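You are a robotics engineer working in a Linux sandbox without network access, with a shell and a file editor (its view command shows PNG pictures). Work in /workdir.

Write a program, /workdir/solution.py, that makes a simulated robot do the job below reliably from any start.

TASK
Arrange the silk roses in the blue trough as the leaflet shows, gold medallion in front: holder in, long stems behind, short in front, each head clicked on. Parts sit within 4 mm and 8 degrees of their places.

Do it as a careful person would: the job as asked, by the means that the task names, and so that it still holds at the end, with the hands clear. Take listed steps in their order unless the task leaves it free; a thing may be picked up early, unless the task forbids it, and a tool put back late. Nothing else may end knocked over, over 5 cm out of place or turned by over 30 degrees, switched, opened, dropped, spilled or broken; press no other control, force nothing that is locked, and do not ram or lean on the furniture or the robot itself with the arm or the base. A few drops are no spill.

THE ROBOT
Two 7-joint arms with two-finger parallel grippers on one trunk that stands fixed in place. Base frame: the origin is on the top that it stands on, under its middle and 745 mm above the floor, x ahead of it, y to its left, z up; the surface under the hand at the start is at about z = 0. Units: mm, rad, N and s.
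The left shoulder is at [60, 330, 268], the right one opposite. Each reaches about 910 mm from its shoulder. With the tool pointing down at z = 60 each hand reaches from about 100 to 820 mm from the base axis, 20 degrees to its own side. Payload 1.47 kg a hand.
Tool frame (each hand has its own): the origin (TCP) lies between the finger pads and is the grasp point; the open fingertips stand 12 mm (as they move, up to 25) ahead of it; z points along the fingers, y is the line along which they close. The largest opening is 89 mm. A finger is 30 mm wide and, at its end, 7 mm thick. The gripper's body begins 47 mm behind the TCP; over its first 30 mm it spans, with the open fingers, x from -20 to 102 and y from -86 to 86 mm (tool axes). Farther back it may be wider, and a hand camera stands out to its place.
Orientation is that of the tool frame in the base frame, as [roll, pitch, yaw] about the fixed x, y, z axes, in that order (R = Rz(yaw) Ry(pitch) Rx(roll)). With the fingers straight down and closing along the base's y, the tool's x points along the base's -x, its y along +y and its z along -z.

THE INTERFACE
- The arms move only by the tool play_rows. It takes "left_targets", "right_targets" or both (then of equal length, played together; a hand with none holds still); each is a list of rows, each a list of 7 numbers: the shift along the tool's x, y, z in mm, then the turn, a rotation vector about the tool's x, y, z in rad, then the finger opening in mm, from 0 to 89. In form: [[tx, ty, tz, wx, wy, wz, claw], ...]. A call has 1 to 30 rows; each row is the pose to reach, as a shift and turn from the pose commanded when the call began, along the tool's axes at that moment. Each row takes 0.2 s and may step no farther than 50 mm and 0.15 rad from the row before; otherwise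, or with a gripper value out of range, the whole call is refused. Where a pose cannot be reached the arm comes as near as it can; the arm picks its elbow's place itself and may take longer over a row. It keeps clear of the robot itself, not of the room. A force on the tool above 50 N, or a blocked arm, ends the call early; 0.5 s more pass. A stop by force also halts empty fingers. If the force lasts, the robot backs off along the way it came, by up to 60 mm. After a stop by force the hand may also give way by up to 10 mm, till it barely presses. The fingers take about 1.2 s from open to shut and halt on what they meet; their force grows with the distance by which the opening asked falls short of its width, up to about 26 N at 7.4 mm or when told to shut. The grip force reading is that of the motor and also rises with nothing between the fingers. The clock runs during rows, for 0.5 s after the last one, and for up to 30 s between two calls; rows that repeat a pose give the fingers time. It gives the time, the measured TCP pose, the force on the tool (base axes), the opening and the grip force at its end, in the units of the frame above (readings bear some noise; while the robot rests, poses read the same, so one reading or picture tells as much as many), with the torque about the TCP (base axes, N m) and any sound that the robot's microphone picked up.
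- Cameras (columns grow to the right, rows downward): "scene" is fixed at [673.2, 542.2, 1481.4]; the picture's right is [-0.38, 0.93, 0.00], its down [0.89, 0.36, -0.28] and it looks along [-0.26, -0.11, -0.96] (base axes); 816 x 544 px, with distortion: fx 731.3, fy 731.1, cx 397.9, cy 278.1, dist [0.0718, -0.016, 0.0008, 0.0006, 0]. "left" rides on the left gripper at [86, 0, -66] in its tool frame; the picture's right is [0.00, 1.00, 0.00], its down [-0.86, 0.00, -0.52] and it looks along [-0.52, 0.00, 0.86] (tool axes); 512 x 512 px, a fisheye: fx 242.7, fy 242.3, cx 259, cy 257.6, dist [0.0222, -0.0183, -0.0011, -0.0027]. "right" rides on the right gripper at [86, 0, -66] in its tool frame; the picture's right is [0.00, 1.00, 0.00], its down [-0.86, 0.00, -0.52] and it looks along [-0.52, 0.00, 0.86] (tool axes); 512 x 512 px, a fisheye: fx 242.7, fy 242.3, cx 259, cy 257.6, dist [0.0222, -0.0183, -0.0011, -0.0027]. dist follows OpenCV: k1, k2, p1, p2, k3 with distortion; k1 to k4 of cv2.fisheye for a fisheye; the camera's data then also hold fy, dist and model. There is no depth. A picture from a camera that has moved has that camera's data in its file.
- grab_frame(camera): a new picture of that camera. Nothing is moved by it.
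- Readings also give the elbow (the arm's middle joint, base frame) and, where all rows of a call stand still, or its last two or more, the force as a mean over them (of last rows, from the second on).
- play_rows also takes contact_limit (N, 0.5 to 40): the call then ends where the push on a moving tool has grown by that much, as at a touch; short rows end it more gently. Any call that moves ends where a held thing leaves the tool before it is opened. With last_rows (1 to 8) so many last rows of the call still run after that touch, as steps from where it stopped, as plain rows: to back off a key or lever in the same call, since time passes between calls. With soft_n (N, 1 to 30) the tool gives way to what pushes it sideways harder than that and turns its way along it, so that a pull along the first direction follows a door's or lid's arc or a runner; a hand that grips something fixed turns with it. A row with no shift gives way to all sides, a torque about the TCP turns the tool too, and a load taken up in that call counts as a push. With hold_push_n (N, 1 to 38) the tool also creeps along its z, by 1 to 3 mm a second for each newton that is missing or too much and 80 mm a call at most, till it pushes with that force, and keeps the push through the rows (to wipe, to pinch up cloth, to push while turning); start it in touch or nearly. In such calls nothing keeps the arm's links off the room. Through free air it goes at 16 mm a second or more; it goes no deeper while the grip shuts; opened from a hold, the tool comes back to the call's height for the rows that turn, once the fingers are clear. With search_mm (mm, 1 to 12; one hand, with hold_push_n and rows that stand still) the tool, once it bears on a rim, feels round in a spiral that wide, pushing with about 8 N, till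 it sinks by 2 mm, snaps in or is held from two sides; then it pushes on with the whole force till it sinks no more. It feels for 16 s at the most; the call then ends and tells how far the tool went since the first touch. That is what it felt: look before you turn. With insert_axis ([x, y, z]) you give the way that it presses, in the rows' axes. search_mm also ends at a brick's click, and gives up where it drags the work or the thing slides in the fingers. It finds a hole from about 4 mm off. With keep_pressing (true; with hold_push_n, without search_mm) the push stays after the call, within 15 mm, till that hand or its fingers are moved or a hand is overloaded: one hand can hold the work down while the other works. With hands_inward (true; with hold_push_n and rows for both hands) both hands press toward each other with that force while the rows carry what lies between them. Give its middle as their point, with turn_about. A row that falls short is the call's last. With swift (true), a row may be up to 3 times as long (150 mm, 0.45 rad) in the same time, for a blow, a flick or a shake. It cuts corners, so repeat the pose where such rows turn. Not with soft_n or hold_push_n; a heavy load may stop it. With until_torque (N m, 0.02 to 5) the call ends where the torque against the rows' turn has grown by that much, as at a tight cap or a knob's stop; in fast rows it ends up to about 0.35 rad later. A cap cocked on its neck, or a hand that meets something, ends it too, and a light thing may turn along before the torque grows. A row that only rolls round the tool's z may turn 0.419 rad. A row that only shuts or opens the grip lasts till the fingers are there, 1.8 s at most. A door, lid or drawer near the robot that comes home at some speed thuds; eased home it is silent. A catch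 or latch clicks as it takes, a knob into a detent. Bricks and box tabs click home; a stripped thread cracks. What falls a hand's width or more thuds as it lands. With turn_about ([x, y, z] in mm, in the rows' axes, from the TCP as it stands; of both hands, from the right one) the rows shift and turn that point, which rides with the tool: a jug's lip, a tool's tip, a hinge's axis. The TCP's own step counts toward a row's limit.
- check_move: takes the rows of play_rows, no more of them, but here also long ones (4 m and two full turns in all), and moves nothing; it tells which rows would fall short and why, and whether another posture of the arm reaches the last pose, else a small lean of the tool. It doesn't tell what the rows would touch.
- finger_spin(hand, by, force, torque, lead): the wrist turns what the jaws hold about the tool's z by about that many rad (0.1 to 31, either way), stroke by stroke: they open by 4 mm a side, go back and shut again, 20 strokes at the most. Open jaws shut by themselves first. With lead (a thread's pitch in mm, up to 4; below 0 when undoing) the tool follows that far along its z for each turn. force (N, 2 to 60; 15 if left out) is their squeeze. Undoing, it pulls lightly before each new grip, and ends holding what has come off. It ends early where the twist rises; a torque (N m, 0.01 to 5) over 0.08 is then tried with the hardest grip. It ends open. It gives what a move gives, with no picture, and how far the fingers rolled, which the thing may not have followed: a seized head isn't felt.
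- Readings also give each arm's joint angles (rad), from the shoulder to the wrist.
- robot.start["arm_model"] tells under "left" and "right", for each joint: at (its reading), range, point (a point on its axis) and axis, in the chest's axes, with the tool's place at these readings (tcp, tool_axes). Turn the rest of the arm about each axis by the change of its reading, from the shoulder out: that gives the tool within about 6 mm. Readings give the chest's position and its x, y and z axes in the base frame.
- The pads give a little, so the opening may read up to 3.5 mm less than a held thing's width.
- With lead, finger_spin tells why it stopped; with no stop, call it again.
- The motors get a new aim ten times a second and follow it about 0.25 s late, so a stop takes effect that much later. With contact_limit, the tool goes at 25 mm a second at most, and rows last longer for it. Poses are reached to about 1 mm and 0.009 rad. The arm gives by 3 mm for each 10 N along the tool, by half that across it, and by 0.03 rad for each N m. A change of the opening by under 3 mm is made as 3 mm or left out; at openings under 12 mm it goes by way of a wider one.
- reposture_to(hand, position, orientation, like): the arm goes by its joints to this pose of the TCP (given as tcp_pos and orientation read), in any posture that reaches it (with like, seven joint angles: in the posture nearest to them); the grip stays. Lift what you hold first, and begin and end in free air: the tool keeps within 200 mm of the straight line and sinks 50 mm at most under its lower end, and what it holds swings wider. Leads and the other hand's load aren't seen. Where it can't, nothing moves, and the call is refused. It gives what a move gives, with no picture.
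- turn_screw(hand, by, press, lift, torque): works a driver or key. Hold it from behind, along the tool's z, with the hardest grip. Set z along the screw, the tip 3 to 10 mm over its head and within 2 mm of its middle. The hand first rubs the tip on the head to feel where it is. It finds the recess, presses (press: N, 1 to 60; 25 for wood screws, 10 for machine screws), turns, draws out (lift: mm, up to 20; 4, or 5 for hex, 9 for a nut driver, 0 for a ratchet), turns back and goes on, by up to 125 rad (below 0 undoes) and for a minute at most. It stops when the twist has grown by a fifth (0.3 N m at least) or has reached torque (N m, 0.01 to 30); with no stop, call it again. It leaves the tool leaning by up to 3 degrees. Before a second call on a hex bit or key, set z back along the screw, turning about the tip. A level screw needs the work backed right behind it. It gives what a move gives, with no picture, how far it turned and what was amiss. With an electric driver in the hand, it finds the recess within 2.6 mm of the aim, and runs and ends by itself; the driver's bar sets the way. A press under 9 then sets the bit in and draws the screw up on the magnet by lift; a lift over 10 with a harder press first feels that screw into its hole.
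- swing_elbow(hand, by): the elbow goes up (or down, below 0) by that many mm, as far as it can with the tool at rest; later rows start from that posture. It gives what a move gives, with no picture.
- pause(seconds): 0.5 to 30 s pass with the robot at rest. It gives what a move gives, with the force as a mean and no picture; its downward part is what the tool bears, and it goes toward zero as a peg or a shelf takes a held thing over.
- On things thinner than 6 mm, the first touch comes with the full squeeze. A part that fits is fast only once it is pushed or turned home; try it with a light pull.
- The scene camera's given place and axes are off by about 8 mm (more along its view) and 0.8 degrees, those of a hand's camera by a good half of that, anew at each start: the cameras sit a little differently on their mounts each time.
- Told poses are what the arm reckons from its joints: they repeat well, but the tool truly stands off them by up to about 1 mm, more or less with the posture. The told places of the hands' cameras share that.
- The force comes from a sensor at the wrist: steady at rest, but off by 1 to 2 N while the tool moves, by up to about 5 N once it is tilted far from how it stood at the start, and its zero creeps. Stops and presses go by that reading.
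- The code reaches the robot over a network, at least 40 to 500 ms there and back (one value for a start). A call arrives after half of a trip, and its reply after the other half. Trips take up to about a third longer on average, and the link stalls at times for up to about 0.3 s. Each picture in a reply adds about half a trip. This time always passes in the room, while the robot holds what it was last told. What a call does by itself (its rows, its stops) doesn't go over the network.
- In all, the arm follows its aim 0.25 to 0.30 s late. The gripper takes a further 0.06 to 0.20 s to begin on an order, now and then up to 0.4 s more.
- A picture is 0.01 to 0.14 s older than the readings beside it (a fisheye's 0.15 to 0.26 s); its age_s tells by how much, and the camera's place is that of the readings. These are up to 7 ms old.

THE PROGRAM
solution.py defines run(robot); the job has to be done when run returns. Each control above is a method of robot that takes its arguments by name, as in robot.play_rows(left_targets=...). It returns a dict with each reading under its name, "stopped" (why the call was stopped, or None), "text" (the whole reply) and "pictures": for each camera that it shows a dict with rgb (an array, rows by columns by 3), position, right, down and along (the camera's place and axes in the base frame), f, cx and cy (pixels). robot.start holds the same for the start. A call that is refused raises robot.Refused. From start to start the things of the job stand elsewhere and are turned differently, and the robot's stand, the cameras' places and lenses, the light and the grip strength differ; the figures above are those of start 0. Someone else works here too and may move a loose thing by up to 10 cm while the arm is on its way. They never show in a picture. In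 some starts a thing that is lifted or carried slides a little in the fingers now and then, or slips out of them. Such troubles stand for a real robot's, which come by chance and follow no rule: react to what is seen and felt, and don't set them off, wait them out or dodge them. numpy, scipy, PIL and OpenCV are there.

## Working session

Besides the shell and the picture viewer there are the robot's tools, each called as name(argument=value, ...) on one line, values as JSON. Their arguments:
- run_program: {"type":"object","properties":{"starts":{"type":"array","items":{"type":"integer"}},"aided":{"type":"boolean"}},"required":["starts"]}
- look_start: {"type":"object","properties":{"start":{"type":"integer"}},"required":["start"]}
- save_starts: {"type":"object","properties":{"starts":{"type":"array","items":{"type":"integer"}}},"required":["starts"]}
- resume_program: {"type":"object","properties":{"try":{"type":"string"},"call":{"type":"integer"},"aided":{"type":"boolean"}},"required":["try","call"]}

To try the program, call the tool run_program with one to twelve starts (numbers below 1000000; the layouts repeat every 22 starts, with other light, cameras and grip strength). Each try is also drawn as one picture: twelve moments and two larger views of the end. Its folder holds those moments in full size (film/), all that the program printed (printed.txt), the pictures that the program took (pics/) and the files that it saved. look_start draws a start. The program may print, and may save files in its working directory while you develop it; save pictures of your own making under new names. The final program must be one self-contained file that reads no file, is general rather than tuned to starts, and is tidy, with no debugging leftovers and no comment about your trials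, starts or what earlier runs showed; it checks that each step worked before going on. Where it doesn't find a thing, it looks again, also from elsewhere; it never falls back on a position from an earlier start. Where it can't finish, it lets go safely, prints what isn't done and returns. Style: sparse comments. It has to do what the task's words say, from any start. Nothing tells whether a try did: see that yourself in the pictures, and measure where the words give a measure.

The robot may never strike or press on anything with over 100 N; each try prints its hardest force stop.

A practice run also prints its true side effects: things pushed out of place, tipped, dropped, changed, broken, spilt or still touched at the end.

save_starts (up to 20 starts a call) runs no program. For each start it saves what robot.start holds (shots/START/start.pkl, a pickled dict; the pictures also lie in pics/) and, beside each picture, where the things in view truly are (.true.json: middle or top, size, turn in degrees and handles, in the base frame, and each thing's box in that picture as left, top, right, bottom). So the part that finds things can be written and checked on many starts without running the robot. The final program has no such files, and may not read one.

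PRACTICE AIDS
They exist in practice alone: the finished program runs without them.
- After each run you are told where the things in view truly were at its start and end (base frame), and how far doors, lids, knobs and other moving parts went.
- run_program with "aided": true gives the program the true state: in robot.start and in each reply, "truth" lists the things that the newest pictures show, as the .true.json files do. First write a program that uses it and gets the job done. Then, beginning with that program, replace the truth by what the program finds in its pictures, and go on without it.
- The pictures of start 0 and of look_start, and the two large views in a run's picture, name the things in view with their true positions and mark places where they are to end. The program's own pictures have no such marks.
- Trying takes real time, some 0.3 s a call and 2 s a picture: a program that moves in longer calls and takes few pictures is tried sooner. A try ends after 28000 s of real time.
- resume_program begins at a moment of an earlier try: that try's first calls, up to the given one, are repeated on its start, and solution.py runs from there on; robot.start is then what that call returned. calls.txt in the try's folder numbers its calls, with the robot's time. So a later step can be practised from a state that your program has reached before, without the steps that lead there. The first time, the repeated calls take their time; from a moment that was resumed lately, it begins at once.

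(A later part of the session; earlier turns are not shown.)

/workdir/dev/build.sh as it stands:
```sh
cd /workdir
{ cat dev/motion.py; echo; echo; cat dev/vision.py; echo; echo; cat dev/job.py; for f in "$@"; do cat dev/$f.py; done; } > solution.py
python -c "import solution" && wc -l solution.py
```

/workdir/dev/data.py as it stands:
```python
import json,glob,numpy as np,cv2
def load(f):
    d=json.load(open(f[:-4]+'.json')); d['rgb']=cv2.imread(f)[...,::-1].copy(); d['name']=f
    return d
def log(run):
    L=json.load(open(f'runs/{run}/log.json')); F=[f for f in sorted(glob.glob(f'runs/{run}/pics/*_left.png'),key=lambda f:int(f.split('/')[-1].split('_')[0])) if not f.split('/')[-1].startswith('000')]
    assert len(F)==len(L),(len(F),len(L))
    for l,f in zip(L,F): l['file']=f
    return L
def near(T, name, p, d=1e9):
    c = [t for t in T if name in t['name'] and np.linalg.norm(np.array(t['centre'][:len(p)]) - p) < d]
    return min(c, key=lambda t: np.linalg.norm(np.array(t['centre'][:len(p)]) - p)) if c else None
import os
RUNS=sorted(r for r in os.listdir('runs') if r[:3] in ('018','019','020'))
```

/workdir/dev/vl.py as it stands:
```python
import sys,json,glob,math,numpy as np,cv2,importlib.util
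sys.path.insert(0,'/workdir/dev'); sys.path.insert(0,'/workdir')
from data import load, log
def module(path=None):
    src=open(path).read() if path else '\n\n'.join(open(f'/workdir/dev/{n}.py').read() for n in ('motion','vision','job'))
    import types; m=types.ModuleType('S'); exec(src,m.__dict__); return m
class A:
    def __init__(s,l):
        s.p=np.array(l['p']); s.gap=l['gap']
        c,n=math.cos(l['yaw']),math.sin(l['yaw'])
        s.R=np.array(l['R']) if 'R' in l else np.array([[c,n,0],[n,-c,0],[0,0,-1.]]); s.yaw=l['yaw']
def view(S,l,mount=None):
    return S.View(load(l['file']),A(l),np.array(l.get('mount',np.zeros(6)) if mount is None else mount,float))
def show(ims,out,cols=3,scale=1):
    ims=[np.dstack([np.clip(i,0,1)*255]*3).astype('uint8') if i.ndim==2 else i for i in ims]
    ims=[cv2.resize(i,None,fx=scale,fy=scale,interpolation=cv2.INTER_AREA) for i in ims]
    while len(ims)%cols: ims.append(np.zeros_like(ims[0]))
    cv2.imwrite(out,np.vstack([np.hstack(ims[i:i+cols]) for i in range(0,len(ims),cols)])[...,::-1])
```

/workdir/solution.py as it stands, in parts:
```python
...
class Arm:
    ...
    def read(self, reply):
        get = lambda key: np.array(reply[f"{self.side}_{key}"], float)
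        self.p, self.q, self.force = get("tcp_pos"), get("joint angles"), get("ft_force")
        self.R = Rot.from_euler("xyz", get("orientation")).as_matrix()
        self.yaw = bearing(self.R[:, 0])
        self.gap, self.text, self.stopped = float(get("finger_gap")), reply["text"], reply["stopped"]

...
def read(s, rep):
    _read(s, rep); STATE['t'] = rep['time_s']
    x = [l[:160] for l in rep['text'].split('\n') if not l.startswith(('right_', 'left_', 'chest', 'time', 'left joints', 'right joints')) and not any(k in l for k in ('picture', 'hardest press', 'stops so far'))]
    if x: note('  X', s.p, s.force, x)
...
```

run_program(starts=[2202,1003,1005,2210,1008,1044,120,680], aided=true)

```text
start 2202: the program ran to its end; ended at 797 s after 526 calls; force stops 0; side effects: none; picture: runs/089_start2202/film.png
truly, at the start (base frame, mm): blue flower trough middle [305.0, 311.0, 47.0], turned 89.0 degrees; green stem holder middle [450.0, 308.0, 43.0], turned 89.0 degrees; long rose stem middle [272.0, -18.0, 73.0], turned 179.0 degrees; long rose stem middle [274.0, 57.0, 73.0], turned 179.0 degrees; long rose stem middle [276.0, 132.0, 73.0], turned 179.0 degrees; short rose stem middle [402.0, -21.0, 56.0], turned 179.0 degrees; short rose stem middle [404.0, 54.0, 56.0], turned 179.0 degrees; short rose stem middle [406.0, 129.0, 56.0], turned 179.0 degrees; white silk rose middle [416.0, 566.0, 42.0], turned 89.0 degrees; red silk rose middle [295.0, 487.0, 42.0], turned 89.0 degrees; white silk rose middle [299.0, 651.0, 42.0], turned 89.0 degrees; pink silk rose middle [414.0, 484.0, 42.0], turned 89.0 degrees; yellow silk rose middle [419.0, 648.0, 42.0], turned 89.0 degrees; pink silk rose middle [297.0, 569.0, 42.0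], turned 89.0 degrees; rose leaflet middle [-19.0, 661.0, 133.0], turned 79.0 degrees; brown work board middle [350.0, 310.0, 16.0], turned 89.0 degrees
truly, at the end (base frame, mm): blue flower trough middle [305.0, 311.0, 47.0], turned 89.0 degrees; green stem holder middle [305.0, 312.0, 70.0], turned 87.0 degrees; long rose stem middle [275.0, 247.0, 108.0], turned 88.0 degrees; long rose stem middle [281.0, 379.0, 108.0], turned 87.0 degrees; long rose stem middle [277.0, 313.0, 108.0], turned 87.0 degrees; short rose stem middle [330.0, 245.0, 91.0], turned 88.0 degrees; short rose stem middle [337.0, 377.0, 91.0], turned 88.0 degrees; short rose stem middle [334.0, 311.0, 91.0], turned 87.0 degrees; white silk rose middle [275.0, 247.0, 185.0], turned 87.0 degrees; red silk rose middle [277.0, 313.0, 185.0], turned 87.0 degrees; white silk rose middle [281.0, 379.0, 185.0], turned 87.0 degrees; pink silk rose middle [330.0, 245.0, 150.0], turned 86.0 degrees; yellow silk rose middle [334.0, 311.0, 150.0], turned 87.0 degrees; pink silk rose middle [337.0, 377.0, 150.0], turned 87.0 degrees; brown work board middle [350.0, 310.0, 16.0], turned 89.0 degrees

start 1003: the program ran to its end; ended at 694 s after 457 calls; force stops 0; side effects: none; picture: runs/089_start1003/film.png
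truly, at the start (base frame, mm): blue flower trough middle [305.0, 249.0, 47.0], turned 86.0 degrees; green stem holder middle [449.0, 241.0, 43.0], turned 86.0 degrees; long rose stem middle [259.0, -78.0, 73.0], turned 176.0 degrees; long rose stem middle [264.0, -3.0, 73.0], turned 176.0 degrees; long rose stem middle [268.0, 71.0, 73.0], turned 176.0 degrees; short rose stem middle [389.0, -86.0, 56.0], turned 176.0 degrees; short rose stem middle [394.0, -11.0, 56.0], turned 176.0 degrees; short rose stem middle [398.0, 63.0, 56.0], turned 176.0 degrees; white silk rose middle [425.0, 500.0, 42.0], turned 86.0 degrees; red silk rose middle [300.0, 425.0, 42.0], turned 86.0 degrees; white silk rose middle [310.0, 589.0, 42.0], turned 86.0 degrees; pink silk rose middle [420.0, 418.0, 42.0], turned 86.0 degrees; yellow silk rose middle [430.0, 581.0, 42.0], turned 86.0 degrees; pink silk rose middle [305.0, 507.0, 42.0], turned 86.0 degrees; brown work board middle [349.0, 247.0, 16.0], turned 86.0 degrees
truly, at the end (base frame, mm): blue flower trough middle [304.0, 249.0, 47.0], turned 86.0 degrees; green stem holder middle [304.0, 249.0, 70.0], turned 86.0 degrees; long rose stem middle [271.0, 186.0, 108.0], turned 86.0 degrees; long rose stem middle [281.0, 317.0, 108.0], turned 86.0 degrees; long rose stem middle [276.0, 251.0, 108.0], turned 86.0 degrees; short rose stem middle [327.0, 182.0, 91.0], turned 87.0 degrees; short rose stem middle [335.0, 313.0, 91.0], turned 85.0 degrees; short rose stem middle [331.0, 248.0, 91.0], turned 85.0 degrees; white silk rose middle [271.0, 185.0, 185.0], turned 85.0 degrees; red silk rose middle [276.0, 251.0, 185.0], turned 85.0 degrees; white silk rose middle [281.0, 317.0, 185.0], turned 86.0 degrees; pink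 silk rose middle [327.0, 182.0, 150.0], turned 85.0 degrees; yellow silk rose middle [331.0, 248.0, 150.0], turned 85.0 degrees; pink silk rose middle [335.0, 313.0, 150.0], turned 85.0 degrees; brown work board middle [349.0, 247.0, 16.0], turned 86.0 degrees

start 1005: the program ran to its end; ended at 904 s after 556 calls; force stops 0; side effects: none; picture: runs/089_start1005/film.png
truly, at the start (base frame, mm): blue flower trough middle [287.0, 340.0, 47.0], turned -102.0 degrees; green stem holder middle [439.0, 309.0, 43.0], turned 87.0 degrees; long rose stem middle [251.0, -11.0, 73.0], turned 177.0 degrees; long rose stem middle [255.0, 64.0, 73.0], turned 177.0 degrees; long rose stem middle [259.0, 138.0, 73.0], turned 177.0 degrees; short rose stem middle [381.0, -19.0, 56.0], turned 177.0 degrees; short rose stem middle [385.0, 56.0, 56.0], turned 177.0 degrees; short rose stem middle [389.0, 131.0, 56.0], turned 177.0 degrees; white silk rose middle [414.0, 567.0, 42.0], turned 87.0 degrees; red silk rose middle [289.0, 492.0, 42.0], turned 87.0 degrees; white silk rose middle [299.0, 656.0, 42.0], turned 87.0 degrees; pink silk rose middle [409.0, 486.0, 42.0], turned 87.0 degrees; yellow silk rose middle [419.0, 649.0, 42.0], turned 87.0 degrees; pink silk rose middle [294.0, 574.0, 42.0], turned 87.0 degrees; brown work board middle [339.0, 314.0, 16.0], turned 87.0 degrees
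truly, at the end (base frame, mm): blue flower trough middle [287.0, 340.0, 47.0], turned -102.0 degrees; green stem holder middle [287.0, 340.0, 70.0], turned 78.0 degrees; long rose stem middle [329.0, 399.0, 108.0], turned -103.0 degrees; long rose stem middle [301.0, 270.0, 108.0], turned -103.0 degrees; long rose stem middle [315.0, 334.0, 108.0], turned -102.0 degrees; short rose stem middle [273.0, 410.0, 91.0], turned -103.0 degrees; short rose stem middle [245.0, 281.0, 91.0], turned -102.0 degrees; short rose stem middle [259.0, 346.0, 91.0], turned -103.0 degrees; white silk rose middle [329.0, 399.0, 185.0], turned -102.0 degrees; red silk rose middle [315.0, 334.0, 185.0], turned -102.0 degrees; white silk rose middle [301.0, 270.0, 185.0], turned -103.0 degrees; pink silk rose middle [273.0, 410.0, 150.0], turned -104.0 degrees; yellow silk rose middle [259.0, 346.0, 150.0], turned -102.0 degrees; pink silk rose middle [245.0, 281.0, 150.0], turned -103.0 degrees; brown work board middle [339.0, 314.0, 16.0], turned 87.0 degrees; rose leaflet middle [32.0, 667.0, 133.0], turned 91.0 degrees
red head: the hand touched something

start 2210: the program ran to its end; ended at 813 s after 510 calls; force stops 0; side effects: none; picture: runs/089_start2210/film.png
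truly, at the start (base frame, mm): blue flower trough middle [257.0, 328.0, 47.0], turned -75.0 degrees; green stem holder middle [421.0, 311.0, 43.0], turned 92.0 degrees; long rose stem middle [262.0, -25.0, 73.0], turned -178.0 degrees; long rose stem middle [260.0, 50.0, 73.0], turned -178.0 degrees; long rose stem middle [257.0, 125.0, 73.0], turned -178.0 degrees; short rose stem middle [392.0, -20.0, 56.0], turned -178.0 degrees; short rose stem middle [390.0, 55.0, 56.0], turned -178.0 degrees; short rose stem middle [387.0, 130.0, 56.0], turned -178.0 degrees; white silk rose middle [372.0, 566.0, 42.0], turned 92.0 degrees; red silk rose middle [255.0, 480.0, 42.0], turned 92.0 degrees; white silk rose middle [249.0, 644.0, 42.0], turned 92.0 degrees; pink silk rose middle [374.0, 484.0, 42.0], turned 92.0 degrees; yellow silk rose middle [369.0, 648.0, 42.0], turned 92.0 degrees; pink silk rose middle [252.0, 562.0, 42.0], turned 92.0 degrees; brown work board middle [321.0, 307.0, 16.0], turned 92.0 degrees
truly, at the end (base frame, mm): blue flower trough middle [257.0, 328.0, 47.0], turned -75.0 degrees; green stem holder middle [257.0, 327.0, 70.0], turned 105.0 degrees; long rose stem middle [267.0, 398.0, 108.0], turned -73.0 degrees; long rose stem middle [301.0, 271.0, 108.0], turned -75.0 degrees; long rose stem middle [285.0, 335.0, 108.0], turned -76.0 degrees; short rose stem middle [213.0, 383.0, 91.0], turned -76.0 degrees; short rose stem middle [247.0, 257.0, 91.0], turned -72.0 degrees; short rose stem middle [230.0, 321.0, 91.0], turned -74.0 degrees; white silk rose middle [267.0, 398.0, 185.0], turned -77.0 degrees; red silk rose middle [285.0, 335.0, 185.0], turned -77.0 degrees; white silk rose middle [301.0, 271.0, 185.0], turned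 -77.0 degrees; pink silk rose middle [213.0, 383.0, 150.0], turned -77.0 degrees; yellow silk rose middle [230.0, 321.0, 150.0], turned -77.0 degrees; pink silk rose middle [247.0, 257.0, 150.0], turned -77.0 degrees; brown work board middle [321.0, 307.0, 16.0], turned 92.0 degrees; rose leaflet middle [24.0, 654.0, 133.0], turned 90.0 degrees

start 1008: the program ran to its end; ended at 786 s after 461 calls; force stops 0; side effects: none; picture: runs/089_start1008/film.png
truly, at the start (base frame, mm): blue flower trough middle [351.0, 300.0, 47.0], turned 90.0 degrees; green stem holder middle [496.0, 300.0, 43.0], turned 90.0 degrees; long rose stem middle [327.0, -30.0, 73.0], turned -180.0 degrees; long rose stem middle [327.0, 45.0, 73.0], turned -180.0 degrees; long rose stem middle [327.0, 120.0, 73.0], turned -180.0 degrees; short rose stem middle [440.0, -48.0, 56.0], turned -15.0 degrees; short rose stem middle [457.0, 45.0, 56.0], turned -180.0 degrees; short rose stem middle [457.0, 120.0, 56.0], turned -180.0 degrees; white silk rose middle [456.0, 557.0, 42.0], turned 90.0 degrees; red silk rose middle [336.0, 475.0, 42.0], turned 90.0 degrees; white silk rose middle [336.0, 639.0, 42.0], turned 90.0 degrees; pink silk rose middle [456.0, 475.0, 42.0], turned 90.0 degrees; yellow silk rose middle [456.0, 639.0, 42.0], turned 90.0 degrees; pink silk rose middle [336.0, 557.0, 42.0], turned 90.0 degrees; brown work board middle [396.0, 300.0, 16.0], turned 90.0 degrees
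truly, at the end (base frame, mm): blue flower trough middle [351.0, 300.0, 47.0], turned 90.0 degrees; green stem holder middle [352.0, 300.0, 70.0], turned 89.0 degrees; long rose stem middle [322.0, 235.0, 108.0], turned 88.0 degrees; long rose stem middle [325.0, 366.0, 108.0], turned 90.0 degrees; long rose stem middle [323.0, 301.0, 108.0], turned 89.0 degrees; short rose stem middle [381.0, 365.0, 91.0], turned 89.0 degrees; white silk rose middle [322.0, 235.0, 185.0], turned 88.0 degrees; red silk rose middle [323.0, 301.0, 185.0], turned 89.0 degrees; white silk rose middle [325.0, 366.0, 185.0], turned 88.0 degrees; pink silk rose middle [379.0, 234.0, 150.0], turned 89.0 degrees; yellow silk rose middle [380.0, 299.0, 150.0], turned 88.0 degrees; pink silk rose middle [381.0, 365.0, 150.0], turned 88.0 degrees; brown work board middle [396.0, 300.0, 16.0], turned 90.0 degrees

start 1044: the program ran to its end; ended at 697 s after 451 calls; force stops 0; side effects: none; picture: runs/089_start1044/film.png
truly, at the start (base frame, mm): blue flower trough middle [257.0, 328.0, 47.0], turned -75.0 degrees; green stem holder middle [421.0, 311.0, 43.0], turned 92.0 degrees; long rose stem middle [262.0, -25.0, 73.0], turned -178.0 degrees; long rose stem middle [260.0, 50.0, 73.0], turned -178.0 degrees; long rose stem middle [257.0, 125.0, 73.0], turned -178.0 degrees; short rose stem middle [392.0, -20.0, 56.0], turned -178.0 degrees; short rose stem middle [390.0, 54.0, 56.0], turned -178.0 degrees; short rose stem middle [387.0, 129.0, 56.0], turned -178.0 degrees; white silk rose middle [372.0, 566.0, 42.0], turned 92.0 degrees; red silk rose middle [255.0, 480.0, 42.0], turned 92.0 degrees; white silk rose middle [249.0, 644.0, 42.0],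 turned 92.0 degrees; pink silk rose middle [375.0, 484.0, 42.0], turned 92.0 degrees; yellow silk rose middle [369.0, 648.0, 42.0], turned 92.0 degrees; pink silk rose middle [252.0, 562.0, 42.0], turned 92.0 degrees; rose leaflet middle [24.0, 654.0, 133.0], turned 90.0 degrees; brown work board middle [321.0, 307.0, 16.0], turned 92.0 degrees
truly, at the end (base frame, mm): blue flower trough middle [257.0, 328.0, 47.0], turned -75.0 degrees; green stem holder middle [258.0, 327.0, 70.0], turned 105.0 degrees; long rose stem middle [269.0, 399.0, 108.0], turned -76.0 degrees; long rose stem middle [302.0, 271.0, 108.0], turned -75.0 degrees; long rose stem middle [285.0, 334.0, 108.0], turned -75.0 degrees; short rose stem middle [215.0, 383.0, 91.0], turned -75.0 degrees; short rose stem middle [232.0, 319.0, 91.0], turned -76.0 degrees; white silk rose middle [268.0, 399.0, 185.0], turned -77.0 degrees; red silk rose middle [285.0, 334.0, 185.0], turned -76.0 degrees; white silk rose middle [302.0, 271.0, 185.0], turned -76.0 degrees; pink silk rose middle [215.0, 383.0, 150.0], turned -76.0 degrees; yellow silk rose middle [232.0, 319.0, 150.0], turned -76.0 degrees; pink silk rose middle [249.0, 256.0, 150.0], turned -77.0 degrees; brown work board middle [321.0, 307.0, 16.0], turned 92.0 degrees

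start 120: the program ran to its end; ended at 758 s after 473 calls; force stops 0; side effects: none; picture: runs/089_start120/film.png
truly, at the start (base frame, mm): blue flower trough middle [257.0, 328.0, 47.0], turned -75.0 degrees; green stem holder middle [421.0, 311.0, 43.0], turned 92.0 degrees; long rose stem middle [262.0, -25.0, 73.0], turned -178.0 degrees; long rose stem middle [260.0, 50.0, 73.0], turned -178.0 degrees; long rose stem middle [257.0, 125.0, 73.0], turned -178.0 degrees; short rose stem middle [392.0, -20.0, 56.0], turned -178.0 degrees; short rose stem middle [390.0, 55.0, 56.0], turned -178.0 degrees; short rose stem middle [387.0, 130.0, 56.0], turned -178.0 degrees; white silk rose middle [372.0, 566.0, 42.0], turned 92.0 degrees; red silk rose middle [255.0, 480.0, 42.0], turned 92.0 degrees; white silk rose middle [249.0, 644.0, 42.0], turned 92.0 degrees; pink silk rose middle [374.0, 484.0, 42.0], turned 92.0 degrees; yellow silk rose middle [369.0, 648.0, 42.0], turned 92.0 degrees; pink silk rose middle [252.0, 562.0, 42.0], turned 92.0 degrees; rose leaflet middle [24.0, 654.0, 133.0], turned 90.0 degrees; brown work board middle [321.0, 307.0, 16.0], turned 92.0 degrees
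truly, at the end (base frame, mm): blue flower trough middle [257.0, 328.0, 47.0], turned -75.0 degrees; green stem holder middle [257.0, 328.0, 70.0], turned 106.0 degrees; long rose stem middle [266.0, 399.0, 108.0], turned -75.0 degrees; long rose stem middle [302.0, 272.0, 108.0], turned -74.0 degrees; long rose stem middle [285.0, 336.0, 108.0], turned -75.0 degrees; short rose stem middle [213.0, 384.0, 91.0], turned -75.0 degrees; short rose stem middle [248.0, 256.0, 91.0], turned -75.0 degrees; short rose stem middle [231.0, 321.0, 91.0], turned -75.0 degrees; white silk rose middle [266.0, 399.0, 185.0], turned -76.0 degrees; red silk rose middle [285.0, 336.0, 185.0], turned -76.0 degrees; white silk rose middle [302.0, 272.0, 185.0], turned -76.0 degrees; pink silk rose middle [213.0, 384.0, 150.0], turned -76.0 degrees; yellow silk rose middle [231.0, 321.0, 150.0], turned -76.0 degrees; pink silk rose middle [248.0, 256.0, 150.0], turned -76.0 degrees; brown work board middle [321.0, 307.0, 16.0], turned 92.0 degrees; rose leaflet middle [24.0, 654.0, 133.0], turned 90.0 degrees

start 680: the program ran to its end; ended at 792 s after 487 calls; force stops 0; side effects: none; picture: runs/089_start680/film.png
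truly, at the start (base frame, mm): blue flower trough middle [388.0, 239.0, 47.0], turned 46.0 degrees; green stem holder middle [492.0, 138.0, 43.0], turned 46.0 degrees; long rose stem middle [140.0, 21.0, 73.0], turned 136.0 degrees; long rose stem middle [192.0, 74.0, 73.0], turned 136.0 degrees; long rose stem middle [245.0, 128.0, 73.0], turned 136.0 degrees; short rose stem middle [233.0, -70.0, 56.0], turned 136.0 degrees; short rose stem middle [285.0, -17.0, 56.0], turned 136.0 degrees; short rose stem middle [338.0, 37.0, 56.0], turned 136.0 degrees; white silk rose middle [643.0, 349.0, 42.0], turned 46.0 degrees; red silk rose middle [500.0, 375.0, 42.0], turned 46.0 degrees; white silk rose middle [615.0, 492.0, 42.0], turned 46.0 degrees; pink silk rose middle [586.0, 291.0, 42.0], turned 46.0 degrees; yellow silk rose middle [701.0, 408.0, 42.0], turned 46.0 degrees; pink silk rose middle [558.0, 433.0, 42.0], turned 46.0 degrees; rose leaflet middle [334.0, 631.0, 133.0], turned 56.0 degrees; brown work board middle [421.0, 208.0, 16.0], turned 46.0 degrees
truly, at the end (base frame, mm): blue flower trough middle [389.0, 239.0, 47.0], turned 46.0 degrees; green stem holder middle [388.0, 238.0, 70.0], turned 45.0 degrees; long rose stem middle [323.0, 211.0, 108.0], turned 44.0 degrees; long rose stem middle [415.0, 303.0, 108.0], turned 44.0 degrees; short rose stem middle [361.0, 172.0, 91.0], turned 45.0 degrees; short rose stem middle [455.0, 264.0, 91.0], turned 46.0 degrees; short rose stem middle [408.0, 218.0, 91.0], turned 46.0 degrees; white silk rose middle [323.0, 211.0, 185.0], turned 45.0 degrees; red silk rose middle [369.0, 257.0, 185.0], turned 44.0 degrees; white silk rose middle [415.0, 303.0, 185.0], turned 43.0 degrees; pink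 silk rose middle [361.0, 172.0, 150.0], turned 43.0 degrees; yellow silk rose middle [408.0, 218.0, 150.0], turned 44.0 degrees; pink silk rose middle [455.0, 264.0, 150.0], turned 44.0 degrees; brown work board middle [421.0, 208.0, 16.0], turned 46.0 degrees; rose leaflet middle [334.0, 631.0, 133.0], turned 56.0 degrees
```

```bash
cd /workdir; for d in runs/089*; do echo $d; grep -h -E "CENT|TROUBLE" $d/dbg.txt | sed 's/CENT//' | cut -c1-200; done; grep -B9 -A12 TROUBLE runs/089_start1005/dbg.txt | cut -c1-200
```

```text
runs/089_start1003
 694.0  seen [2.2 1.1 3.  0.9 1.7 0.4] true [0.9 0.5 1.3 0.1 1.5 0.4] [0, 0, 0, 0, 0, 0] err new [-1.  0.] old [-0.9 -0.1] truemean [-0.5  0.3]
runs/089_start1005
 651.9 TROUBLE the hand touched something
 850.1  seen [4.4 5.2 0.4 1.5 1.1 1.3] true [3.7 5.3 2.  1.6 2.  0.8] [3, 2, 0, 0, 0, 0] err new [ 0.3 -0.2] old [-0.1 -0.4] truemean [-1.3  1.2]
 867.8 draw_upright 
 879.0 draw_upright 
 895.2 draw_holder 
 903.4  seen [0.8 0.7 0.4 0.4 0.8 0.7] true [0.5 0.9 0.6 0.6 0.9 0.5] [0, 0, 0, 0, 0, 0] err new [-0.1 -0.2] old [-0.5 -0.4] truemean [0. 0.]
runs/089_start1008
 750.8  seen [0.3 1.2 0.6 6.2 1.6 4.2] true [0.  1.4 1.4 5.7 2.2 3.2] [0, 0, 0, 3, 0, 2] err new [-0.3  0.3] old [-0.7 -0. ] truemean [ 0.5 -0.7]
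 765.3 draw_upright 
 777.7 draw_upright 
 785.5  seen [0.6 0.9 0.7 0.7 1.6 1.9] true [0.  1.4 1.4 1.  2.2 2. ] [0, 0, 0, 0, 0, 0] err new [-0.2 -0. ] old [-0.6 -0.4] truemean [0.7 0. ]
runs/089_start1044
 697.0  seen [1.  0.6 2.1 1.  1.5 0.3] true [2.6 1.  2.7 1.6 2.2 1. ] [0, 0, 0, 0, 0, 0] err new [-0.9  0.2] old [-1.  -0.1] truemean [ 1.5 -1. ]
runs/089_start120
 731.7  seen [2.3 2.5 1.  2.7 3.3 1.9] true [2.7 2.8 1.2 2.4 2.9 1.9] [0, 0, 0, 0, 0, 0] err new [-0.4  0.5] old [-0.7  0.7] truemean [-1.5 -1.7]
 748.4 draw_holder 
 757.0  seen [1.1 0.8 1.8 1.3 1.4 0.9] true [0.5 1.  1.1 1.2 1.4 1. ] [0, 0, 0, 0, 0, 0] err new [ 0.2 -0.4] old [-0.1 -0.1] truemean [0.5 0. ]
runs/089_start2202
 777.2  seen [1.1 0.5 0.5 0.4 2.7 3.1] true [1.9 1.7 1.1 1.5 2.9 3.3] [0, 0, 0, 0, 0, 2] err new [ 0.1 -0.7] old [-1.2 -1.3] truemean [-0.2  1.2]
 789.4 draw_upright 
 796.7  seen [0.8 0.9 1.1 0.7 2.9 2.9] true [1.9 1.7 1.1 1.5 2.9 3.2] [0, 0, 0, 0, 0, 0] err new [ 0.4 -0.3] old [-0.9 -0.9] truemean [0.7 1. ]
runs/089_start2210
 755.3  seen [4.  2.5 2.4 3.  5.8 3. ] true [2.5 2.8 3.  3.3 5.  2.2] [3, 0, 0, 0, 2, 0] err new [-0.2  0.4] old [-0.2  0. ] truemean [-2.5 -0.3]
 773.4 draw_upright 
 789.0 draw_upright 
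 804.4 draw_holder 
 812.6  seen [1.2 1.3 1.2 2.  1.3 0.7] true [1.5 1.  0.3 1.  0.  0.5] [0, 0, 0, 0, 0, 0] err new [ 0.4 -0.4] old [ 0.4 -0.8] truemean [ 0.2 -0.5]
runs/089_start680
 791.1  seen [1.7 0.9 1.2 1.8 2.8 2.8] true [2.3 0.  1.9 1.5 3.  2.9] [0, 0, 0, 0, 0, 0] err new [0.6 0. ] old [ 0.9 -0.5] truemean [-0.5 -1.5]
 632.0   X [324.3 399.1 199.9] [0.2 1.  3.2] ['heard: snap', "stopped in row 9 (left hand): the force on the tool changed by as much as was asked; the commanded pose now lies on the row's line, as far
 634.3 put_head 
 635.5 look 90 crown<<lambda> [327.3 399.4 254.6] -1.56 61.7
 635.5   fit spot_head white [327.37 398.1  195.5 ] d [-0.02 -0.59  0.  ] dyaw 0.0 share 0.93 err [-0.63 -0.9  -0.  ] yaw -77.0 tilt 0.0/0
 647.4 look 91 pick_head<crown [284.5 491.7 139.7] 1.73 69.8
 647.4   fit pick_head red [288.79 491.19  52.  ] d [ 4.39 -0.36  0.  ] dyaw 0.0 share 0.95 err [-0.21 -0.81 -0.5 ] yaw -0.8 tilt 0.0/0
 649.9 look 92 pick_head<crown [288.5 491.5 100.3] 1.73 69.8
 649.9   fit pick_head red [289.37 491.95  52.  ] d [0.58 0.76 0.  ] dyaw 0.0 share 0.97 err [ 0.37 -0.05 -0.5 ] yaw -0.8 tilt 0.0/0
 651.9   X [289.2 491.6  80. ] [0.1 0.6 0.8] ["stopped in row 4 (left hand): the force on the tool changed by as much as was asked; the commanded pose now lies on the row's line, as far along as the t
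 651.9 TROUBLE the hand touched something
 658.5 look 93 survey<take_stock [374.9 644.1 274.8] 3.08 88.3
 660.0 look 94 survey<take_stock [426.9 527.  274.8] 3.08 88.3
 662.5 look 95 survey<take_stock [359.6 417.9 274.6] 3.08 88.3
 664.7 look 96 survey<take_stock [411.9 301.1 274.8] 3.07 88.3
 666.5 look 97 survey<take_stock [344.4 191.6 275. ] 3.08 88.3
 669.2 look 98 survey<take_stock [397.   74.3 274.7] 3.07 88.3
 671.5 look 99 survey<take_stock [330.  -34.4 275.1] 3.07 88.3
 671.5 take_stock [2]
 685.8 look 100 inspect<fetch_head [288.2 495.1 152.3] 0.9 65.7
 694.8 look 101 inspect<fetch_head [288.4 495.  176.3] 2.6 65.7
 705.3 look 102 inspect<fetch_head [288.1 496.1 151.5] -1.59 65.7
 719.2 look 103 pick_head<fetch_head [288.2 491.5 139.8] 1.73 69.8
```

```bash
cd /workdir; grep -A14 "look 103" runs/089_start1005/dbg.txt | cut -c1-220; cat > /tmp/s.py <<'E'
import sys; sys.path.insert(0,'/workdir/dev')
from vl import *
L=log('089_start1005')
for k in (90,91,92,93,103,104,105,106):
    print(k,L[k]['tag'],np.round(L[k]['q'],2),[(t['name'][:5],t['centre'],t['tilt']) for t in L[k]['truth'] if 'silk' in t['name'] and t['centre'][2]>100])
show([load(L[k]['file'])['rgb'] for k in (91,92,104)],'/tmp/m.png')
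E
python /tmp/s.py; ls runs/089_start1005/film
```

```text
 719.2 look 103 pick_head<fetch_head [288.2 491.5 139.8] 1.73 69.8
 719.2   fit pick_head red [288.86 491.32  52.  ] d [-0.09 -0.22  0.  ] dyaw 0.0 share 0.95 err [-0.14 -0.68 -0.5 ] yaw -0.8 tilt 0.0/0
 721.7 look 104 pick_head<fetch_head [289.6 490.8 100.9] 1.73 69.8
 721.7   fit pick_head red [288.69 492.16  52.  ] d [-0.17  0.85  0.  ] dyaw 0.0 share 0.97 err [-0.31  0.16 -0.5 ] yaw -0.8 tilt 0.0/0
 726.4 take red [-0.82 -0.    4.8 ] gap 47.1
 730.3 lift [0.7 0.6 0.8]
 735.0 look 105 track<approach [313.2 335.6 274.7] -1.57 47.1
 735.0   fit refit_trough trough [286.74 340.29   0.  ] d [0.44 0.36 0.  ] dyaw -0.0 share 0.99 err [-0.26  0.29 -0.  ] yaw -0.0 tilt 0.0/0
 741.1 aim [312.09 332.82 211.1 ]
 742.9   X [312.4 332.2 207.5] [0.8 0.6 2.4] ["stopped in row 6 (left hand): the force on the tool changed by as much as was asked; the commanded pose now lies on the row's line, as far along as the tool got"]
 746.9 aim [312.49 334.22 206.4 ]
 748.8   X [313.5 333.1 200.8] [1.  0.4 2.5] ["stopped in row 7 (left hand): the force on the tool changed by as much as was asked; the commanded pose now lies on the row's line, as far along as the tool got"]
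 751.2   X [311.5 332.6 199.6] [0.6 0.6 3.1] ['heard: snap', "stopped in row 9 (left hand): the force on the tool changed by as much as was asked; the commanded pose now lies on the row's line, as far along as the tool g
 753.5 put_head 
 754.7 look 106 crown<<lambda> [313.5 334.2 254.7] -1.56 61.7
90 crown<<lambda> [ 0.69 -0.23 -0.8   2.13  2.96 -1.18  1.56] [('white', [328.0, 399.0, 185.0], 0), ('pink ', [277.0, 413.0, 150.0], 3), ('yello', [259.0, 346.0, 150.0], 0), ('pink ', [245.0, 282.0, 150.0], 0)]
91 pick_head<crown [ 0.64 -0.06 -1.23  2.34  3.06 -0.82 -1.93] [('white', [328.0, 399.0, 185.0], 0), ('pink ', [277.0, 413.0, 150.0], 3), ('yello', [259.0, 346.0, 150.0], 0), ('pink ', [245.0, 282.0, 150.0], 0)]
92 pick_head<crown [ 1.35 -0.22 -1.83  2.37  2.83 -0.74 -1.67] [('white', [328.0, 399.0, 185.0], 0), ('pink ', [277.0, 413.0, 150.0], 3), ('yello', [259.0, 346.0, 150.0], 0), ('pink ', [245.0, 282.0, 150.0], 0)]
93 survey<take_stock [-1.07  0.46  0.45  1.34  2.94 -1.39 -0.69] [('white', [328.0, 399.0, 185.0], 0), ('pink ', [276.0, 411.0, 150.0], 2), ('yello', [259.0, 346.0, 150.0], 0), ('pink ', [245.0, 282.0, 150.0], 0)]
103 pick_head<fetch_head [ 0.88 -0.06 -1.46  2.32  3.07 -0.83 -1.94] [('white', [328.0, 399.0, 185.0], 0), ('pink ', [276.0, 411.0, 150.0], 2), ('yello', [259.0, 346.0, 150.0], 0), ('pink ', [245.0, 282.0, 150.0], 0)]
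104 pick_head<fetch_head [ 1.35 -0.22 -1.83  2.37  2.82 -0.74 -1.65] [('white', [328.0, 399.0, 185.0], 0), ('pink ', [276.0, 411.0, 150.0], 2), ('yello', [259.0, 346.0, 150.0], 0), ('pink ', [245.0, 282.0, 150.0], 0)]
105 track<approach [ 0.85 -0.34 -0.67  2.17  2.92 -1.25  1.86] [('white', [328.0, 399.0, 185.0], 0), ('red s', [313.0, 336.0, 260.0], 0), ('pink ', [277.0, 411.0, 150.0], 2), ('yello', [259.0, 346.0, 150.0], 0), ('pink ', [245.0, 282.0, 150.0], 0)]
106 crown<<lambda> [ 0.81 -0.31 -0.66  2.21  2.95 -1.19  1.83] [('white', [323.0, 400.0, 185.0], 2), ('red s', [313.0, 335.0, 185.0], 0), ('pink ', [276.0, 413.0, 150.0], 3), ('yello', [258.0, 347.0, 150.0], 0), ('pink ', [244.0, 282.0, 150.0], 0)]
00_0s.png
01_44s.png
02_82s.png
03_105s.png
04_150s.png
05_214s.png
06_299s.png
07_408s.png
08_569s.png
09_667s.png
10_784s.png
11_904s.png
```

View /tmp/m.png

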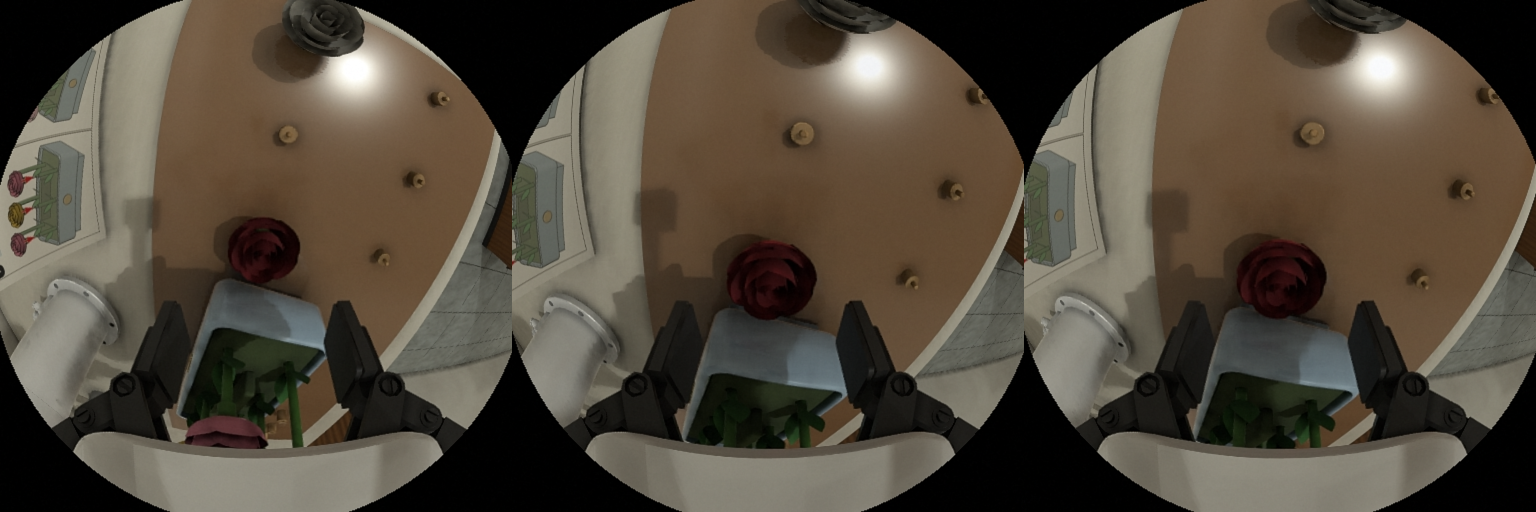

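```bash
cd /workdir; sh dev/build.sh; awk 'length>120' solution.py | wc -l; python - <<'E'
import ast,re,collections
src=open('solution.py').read(); t=ast.parse(src)
names=[n.name for n in ast.walk(t) if isinstance(n,(ast.FunctionDef,ast.ClassDef))]+[x.id for n in t.body if isinstance(n,ast.Assign) for tt in n.targets for x in ast.walk(tt) if isinstance(x,ast.Name)]
print('unused:',[n for n in names if len(re.findall(r'\b'+n+r'\b',src))<2])
print(re.findall(r'open\(|truth|pickle|json',src))
E
sed -n '/def draw_upright/,/# The whole job/p' solution.py; cp solution.py dev/solution_v7.bak
```

```text
1470 solution.py
0
unused: []
[]
    def draw_upright(self, head, shift):
        top = head.p + 35.5 * UP
        self.ease(at(top, CRUISE), step=20)
        self.ease(top + 8 * UP)
        self.arm.shift(-14 * UP, step=1, contact_limit=1.5)
        self.arm.shift(shift - UP, step=1.5)
        self.rise(gently=10)

    def draw_holder(self, head, offset, common):
        """Draw the holder by a back rose, which goes beyond its place by the play of the stem in its hole."""
        arm, play = self.arm, 1.5 * common / np.linalg.norm(common)
        arm.grip(70)
        self.hover(at(head.p, CRUISE), self.nearer_first(self.trough.yaw + FLATS[[0, 1, 4, 5]]))
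        self.ease(head.p + 5 * UP)
        arm.grip(0)
        for shift in (-offset - play, play):
            arm.shift(shift, step=1.5, settle=1, contact_limit=8)
        arm.grip(70)
        self.rise(gently=30)

    def straighten(self):
        """Draw roses that lean upright with the fingertips, and the holder to the middle if all stand aside."""
        for rounds in (4, 3, 2, 1, 0):
            self.arm.grip(0)
            views = self.look_over()
            heads = {hole: self.spot_head(views, hole) for hole in list(self.heads)}
            offsets = {hole: at(head.p - self.place(hole), 0) for hole, head in heads.items()}
            common = np.median([np.zeros(3), *offsets.values()], 0)
            amiss = [hole for hole, offset in offsets.items()
                     if max(span(offset, common), np.linalg.norm(offset)) > (3 if rounds else 4)]
            if not amiss:
                return
            leaning = [hole for hole in amiss if span(offsets[hole], common) > 2]
            for hole in leaning if rounds else []:
                self.draw_upright(heads[hole], common - offsets[hole])
            if rounds and np.linalg.norm(common) > 1 and 3 in heads and 3 not in leaning:
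                self.draw_holder(heads[3], offsets[3], common)
        raise Trouble("a rose is still off its place")

    # The whole job
```

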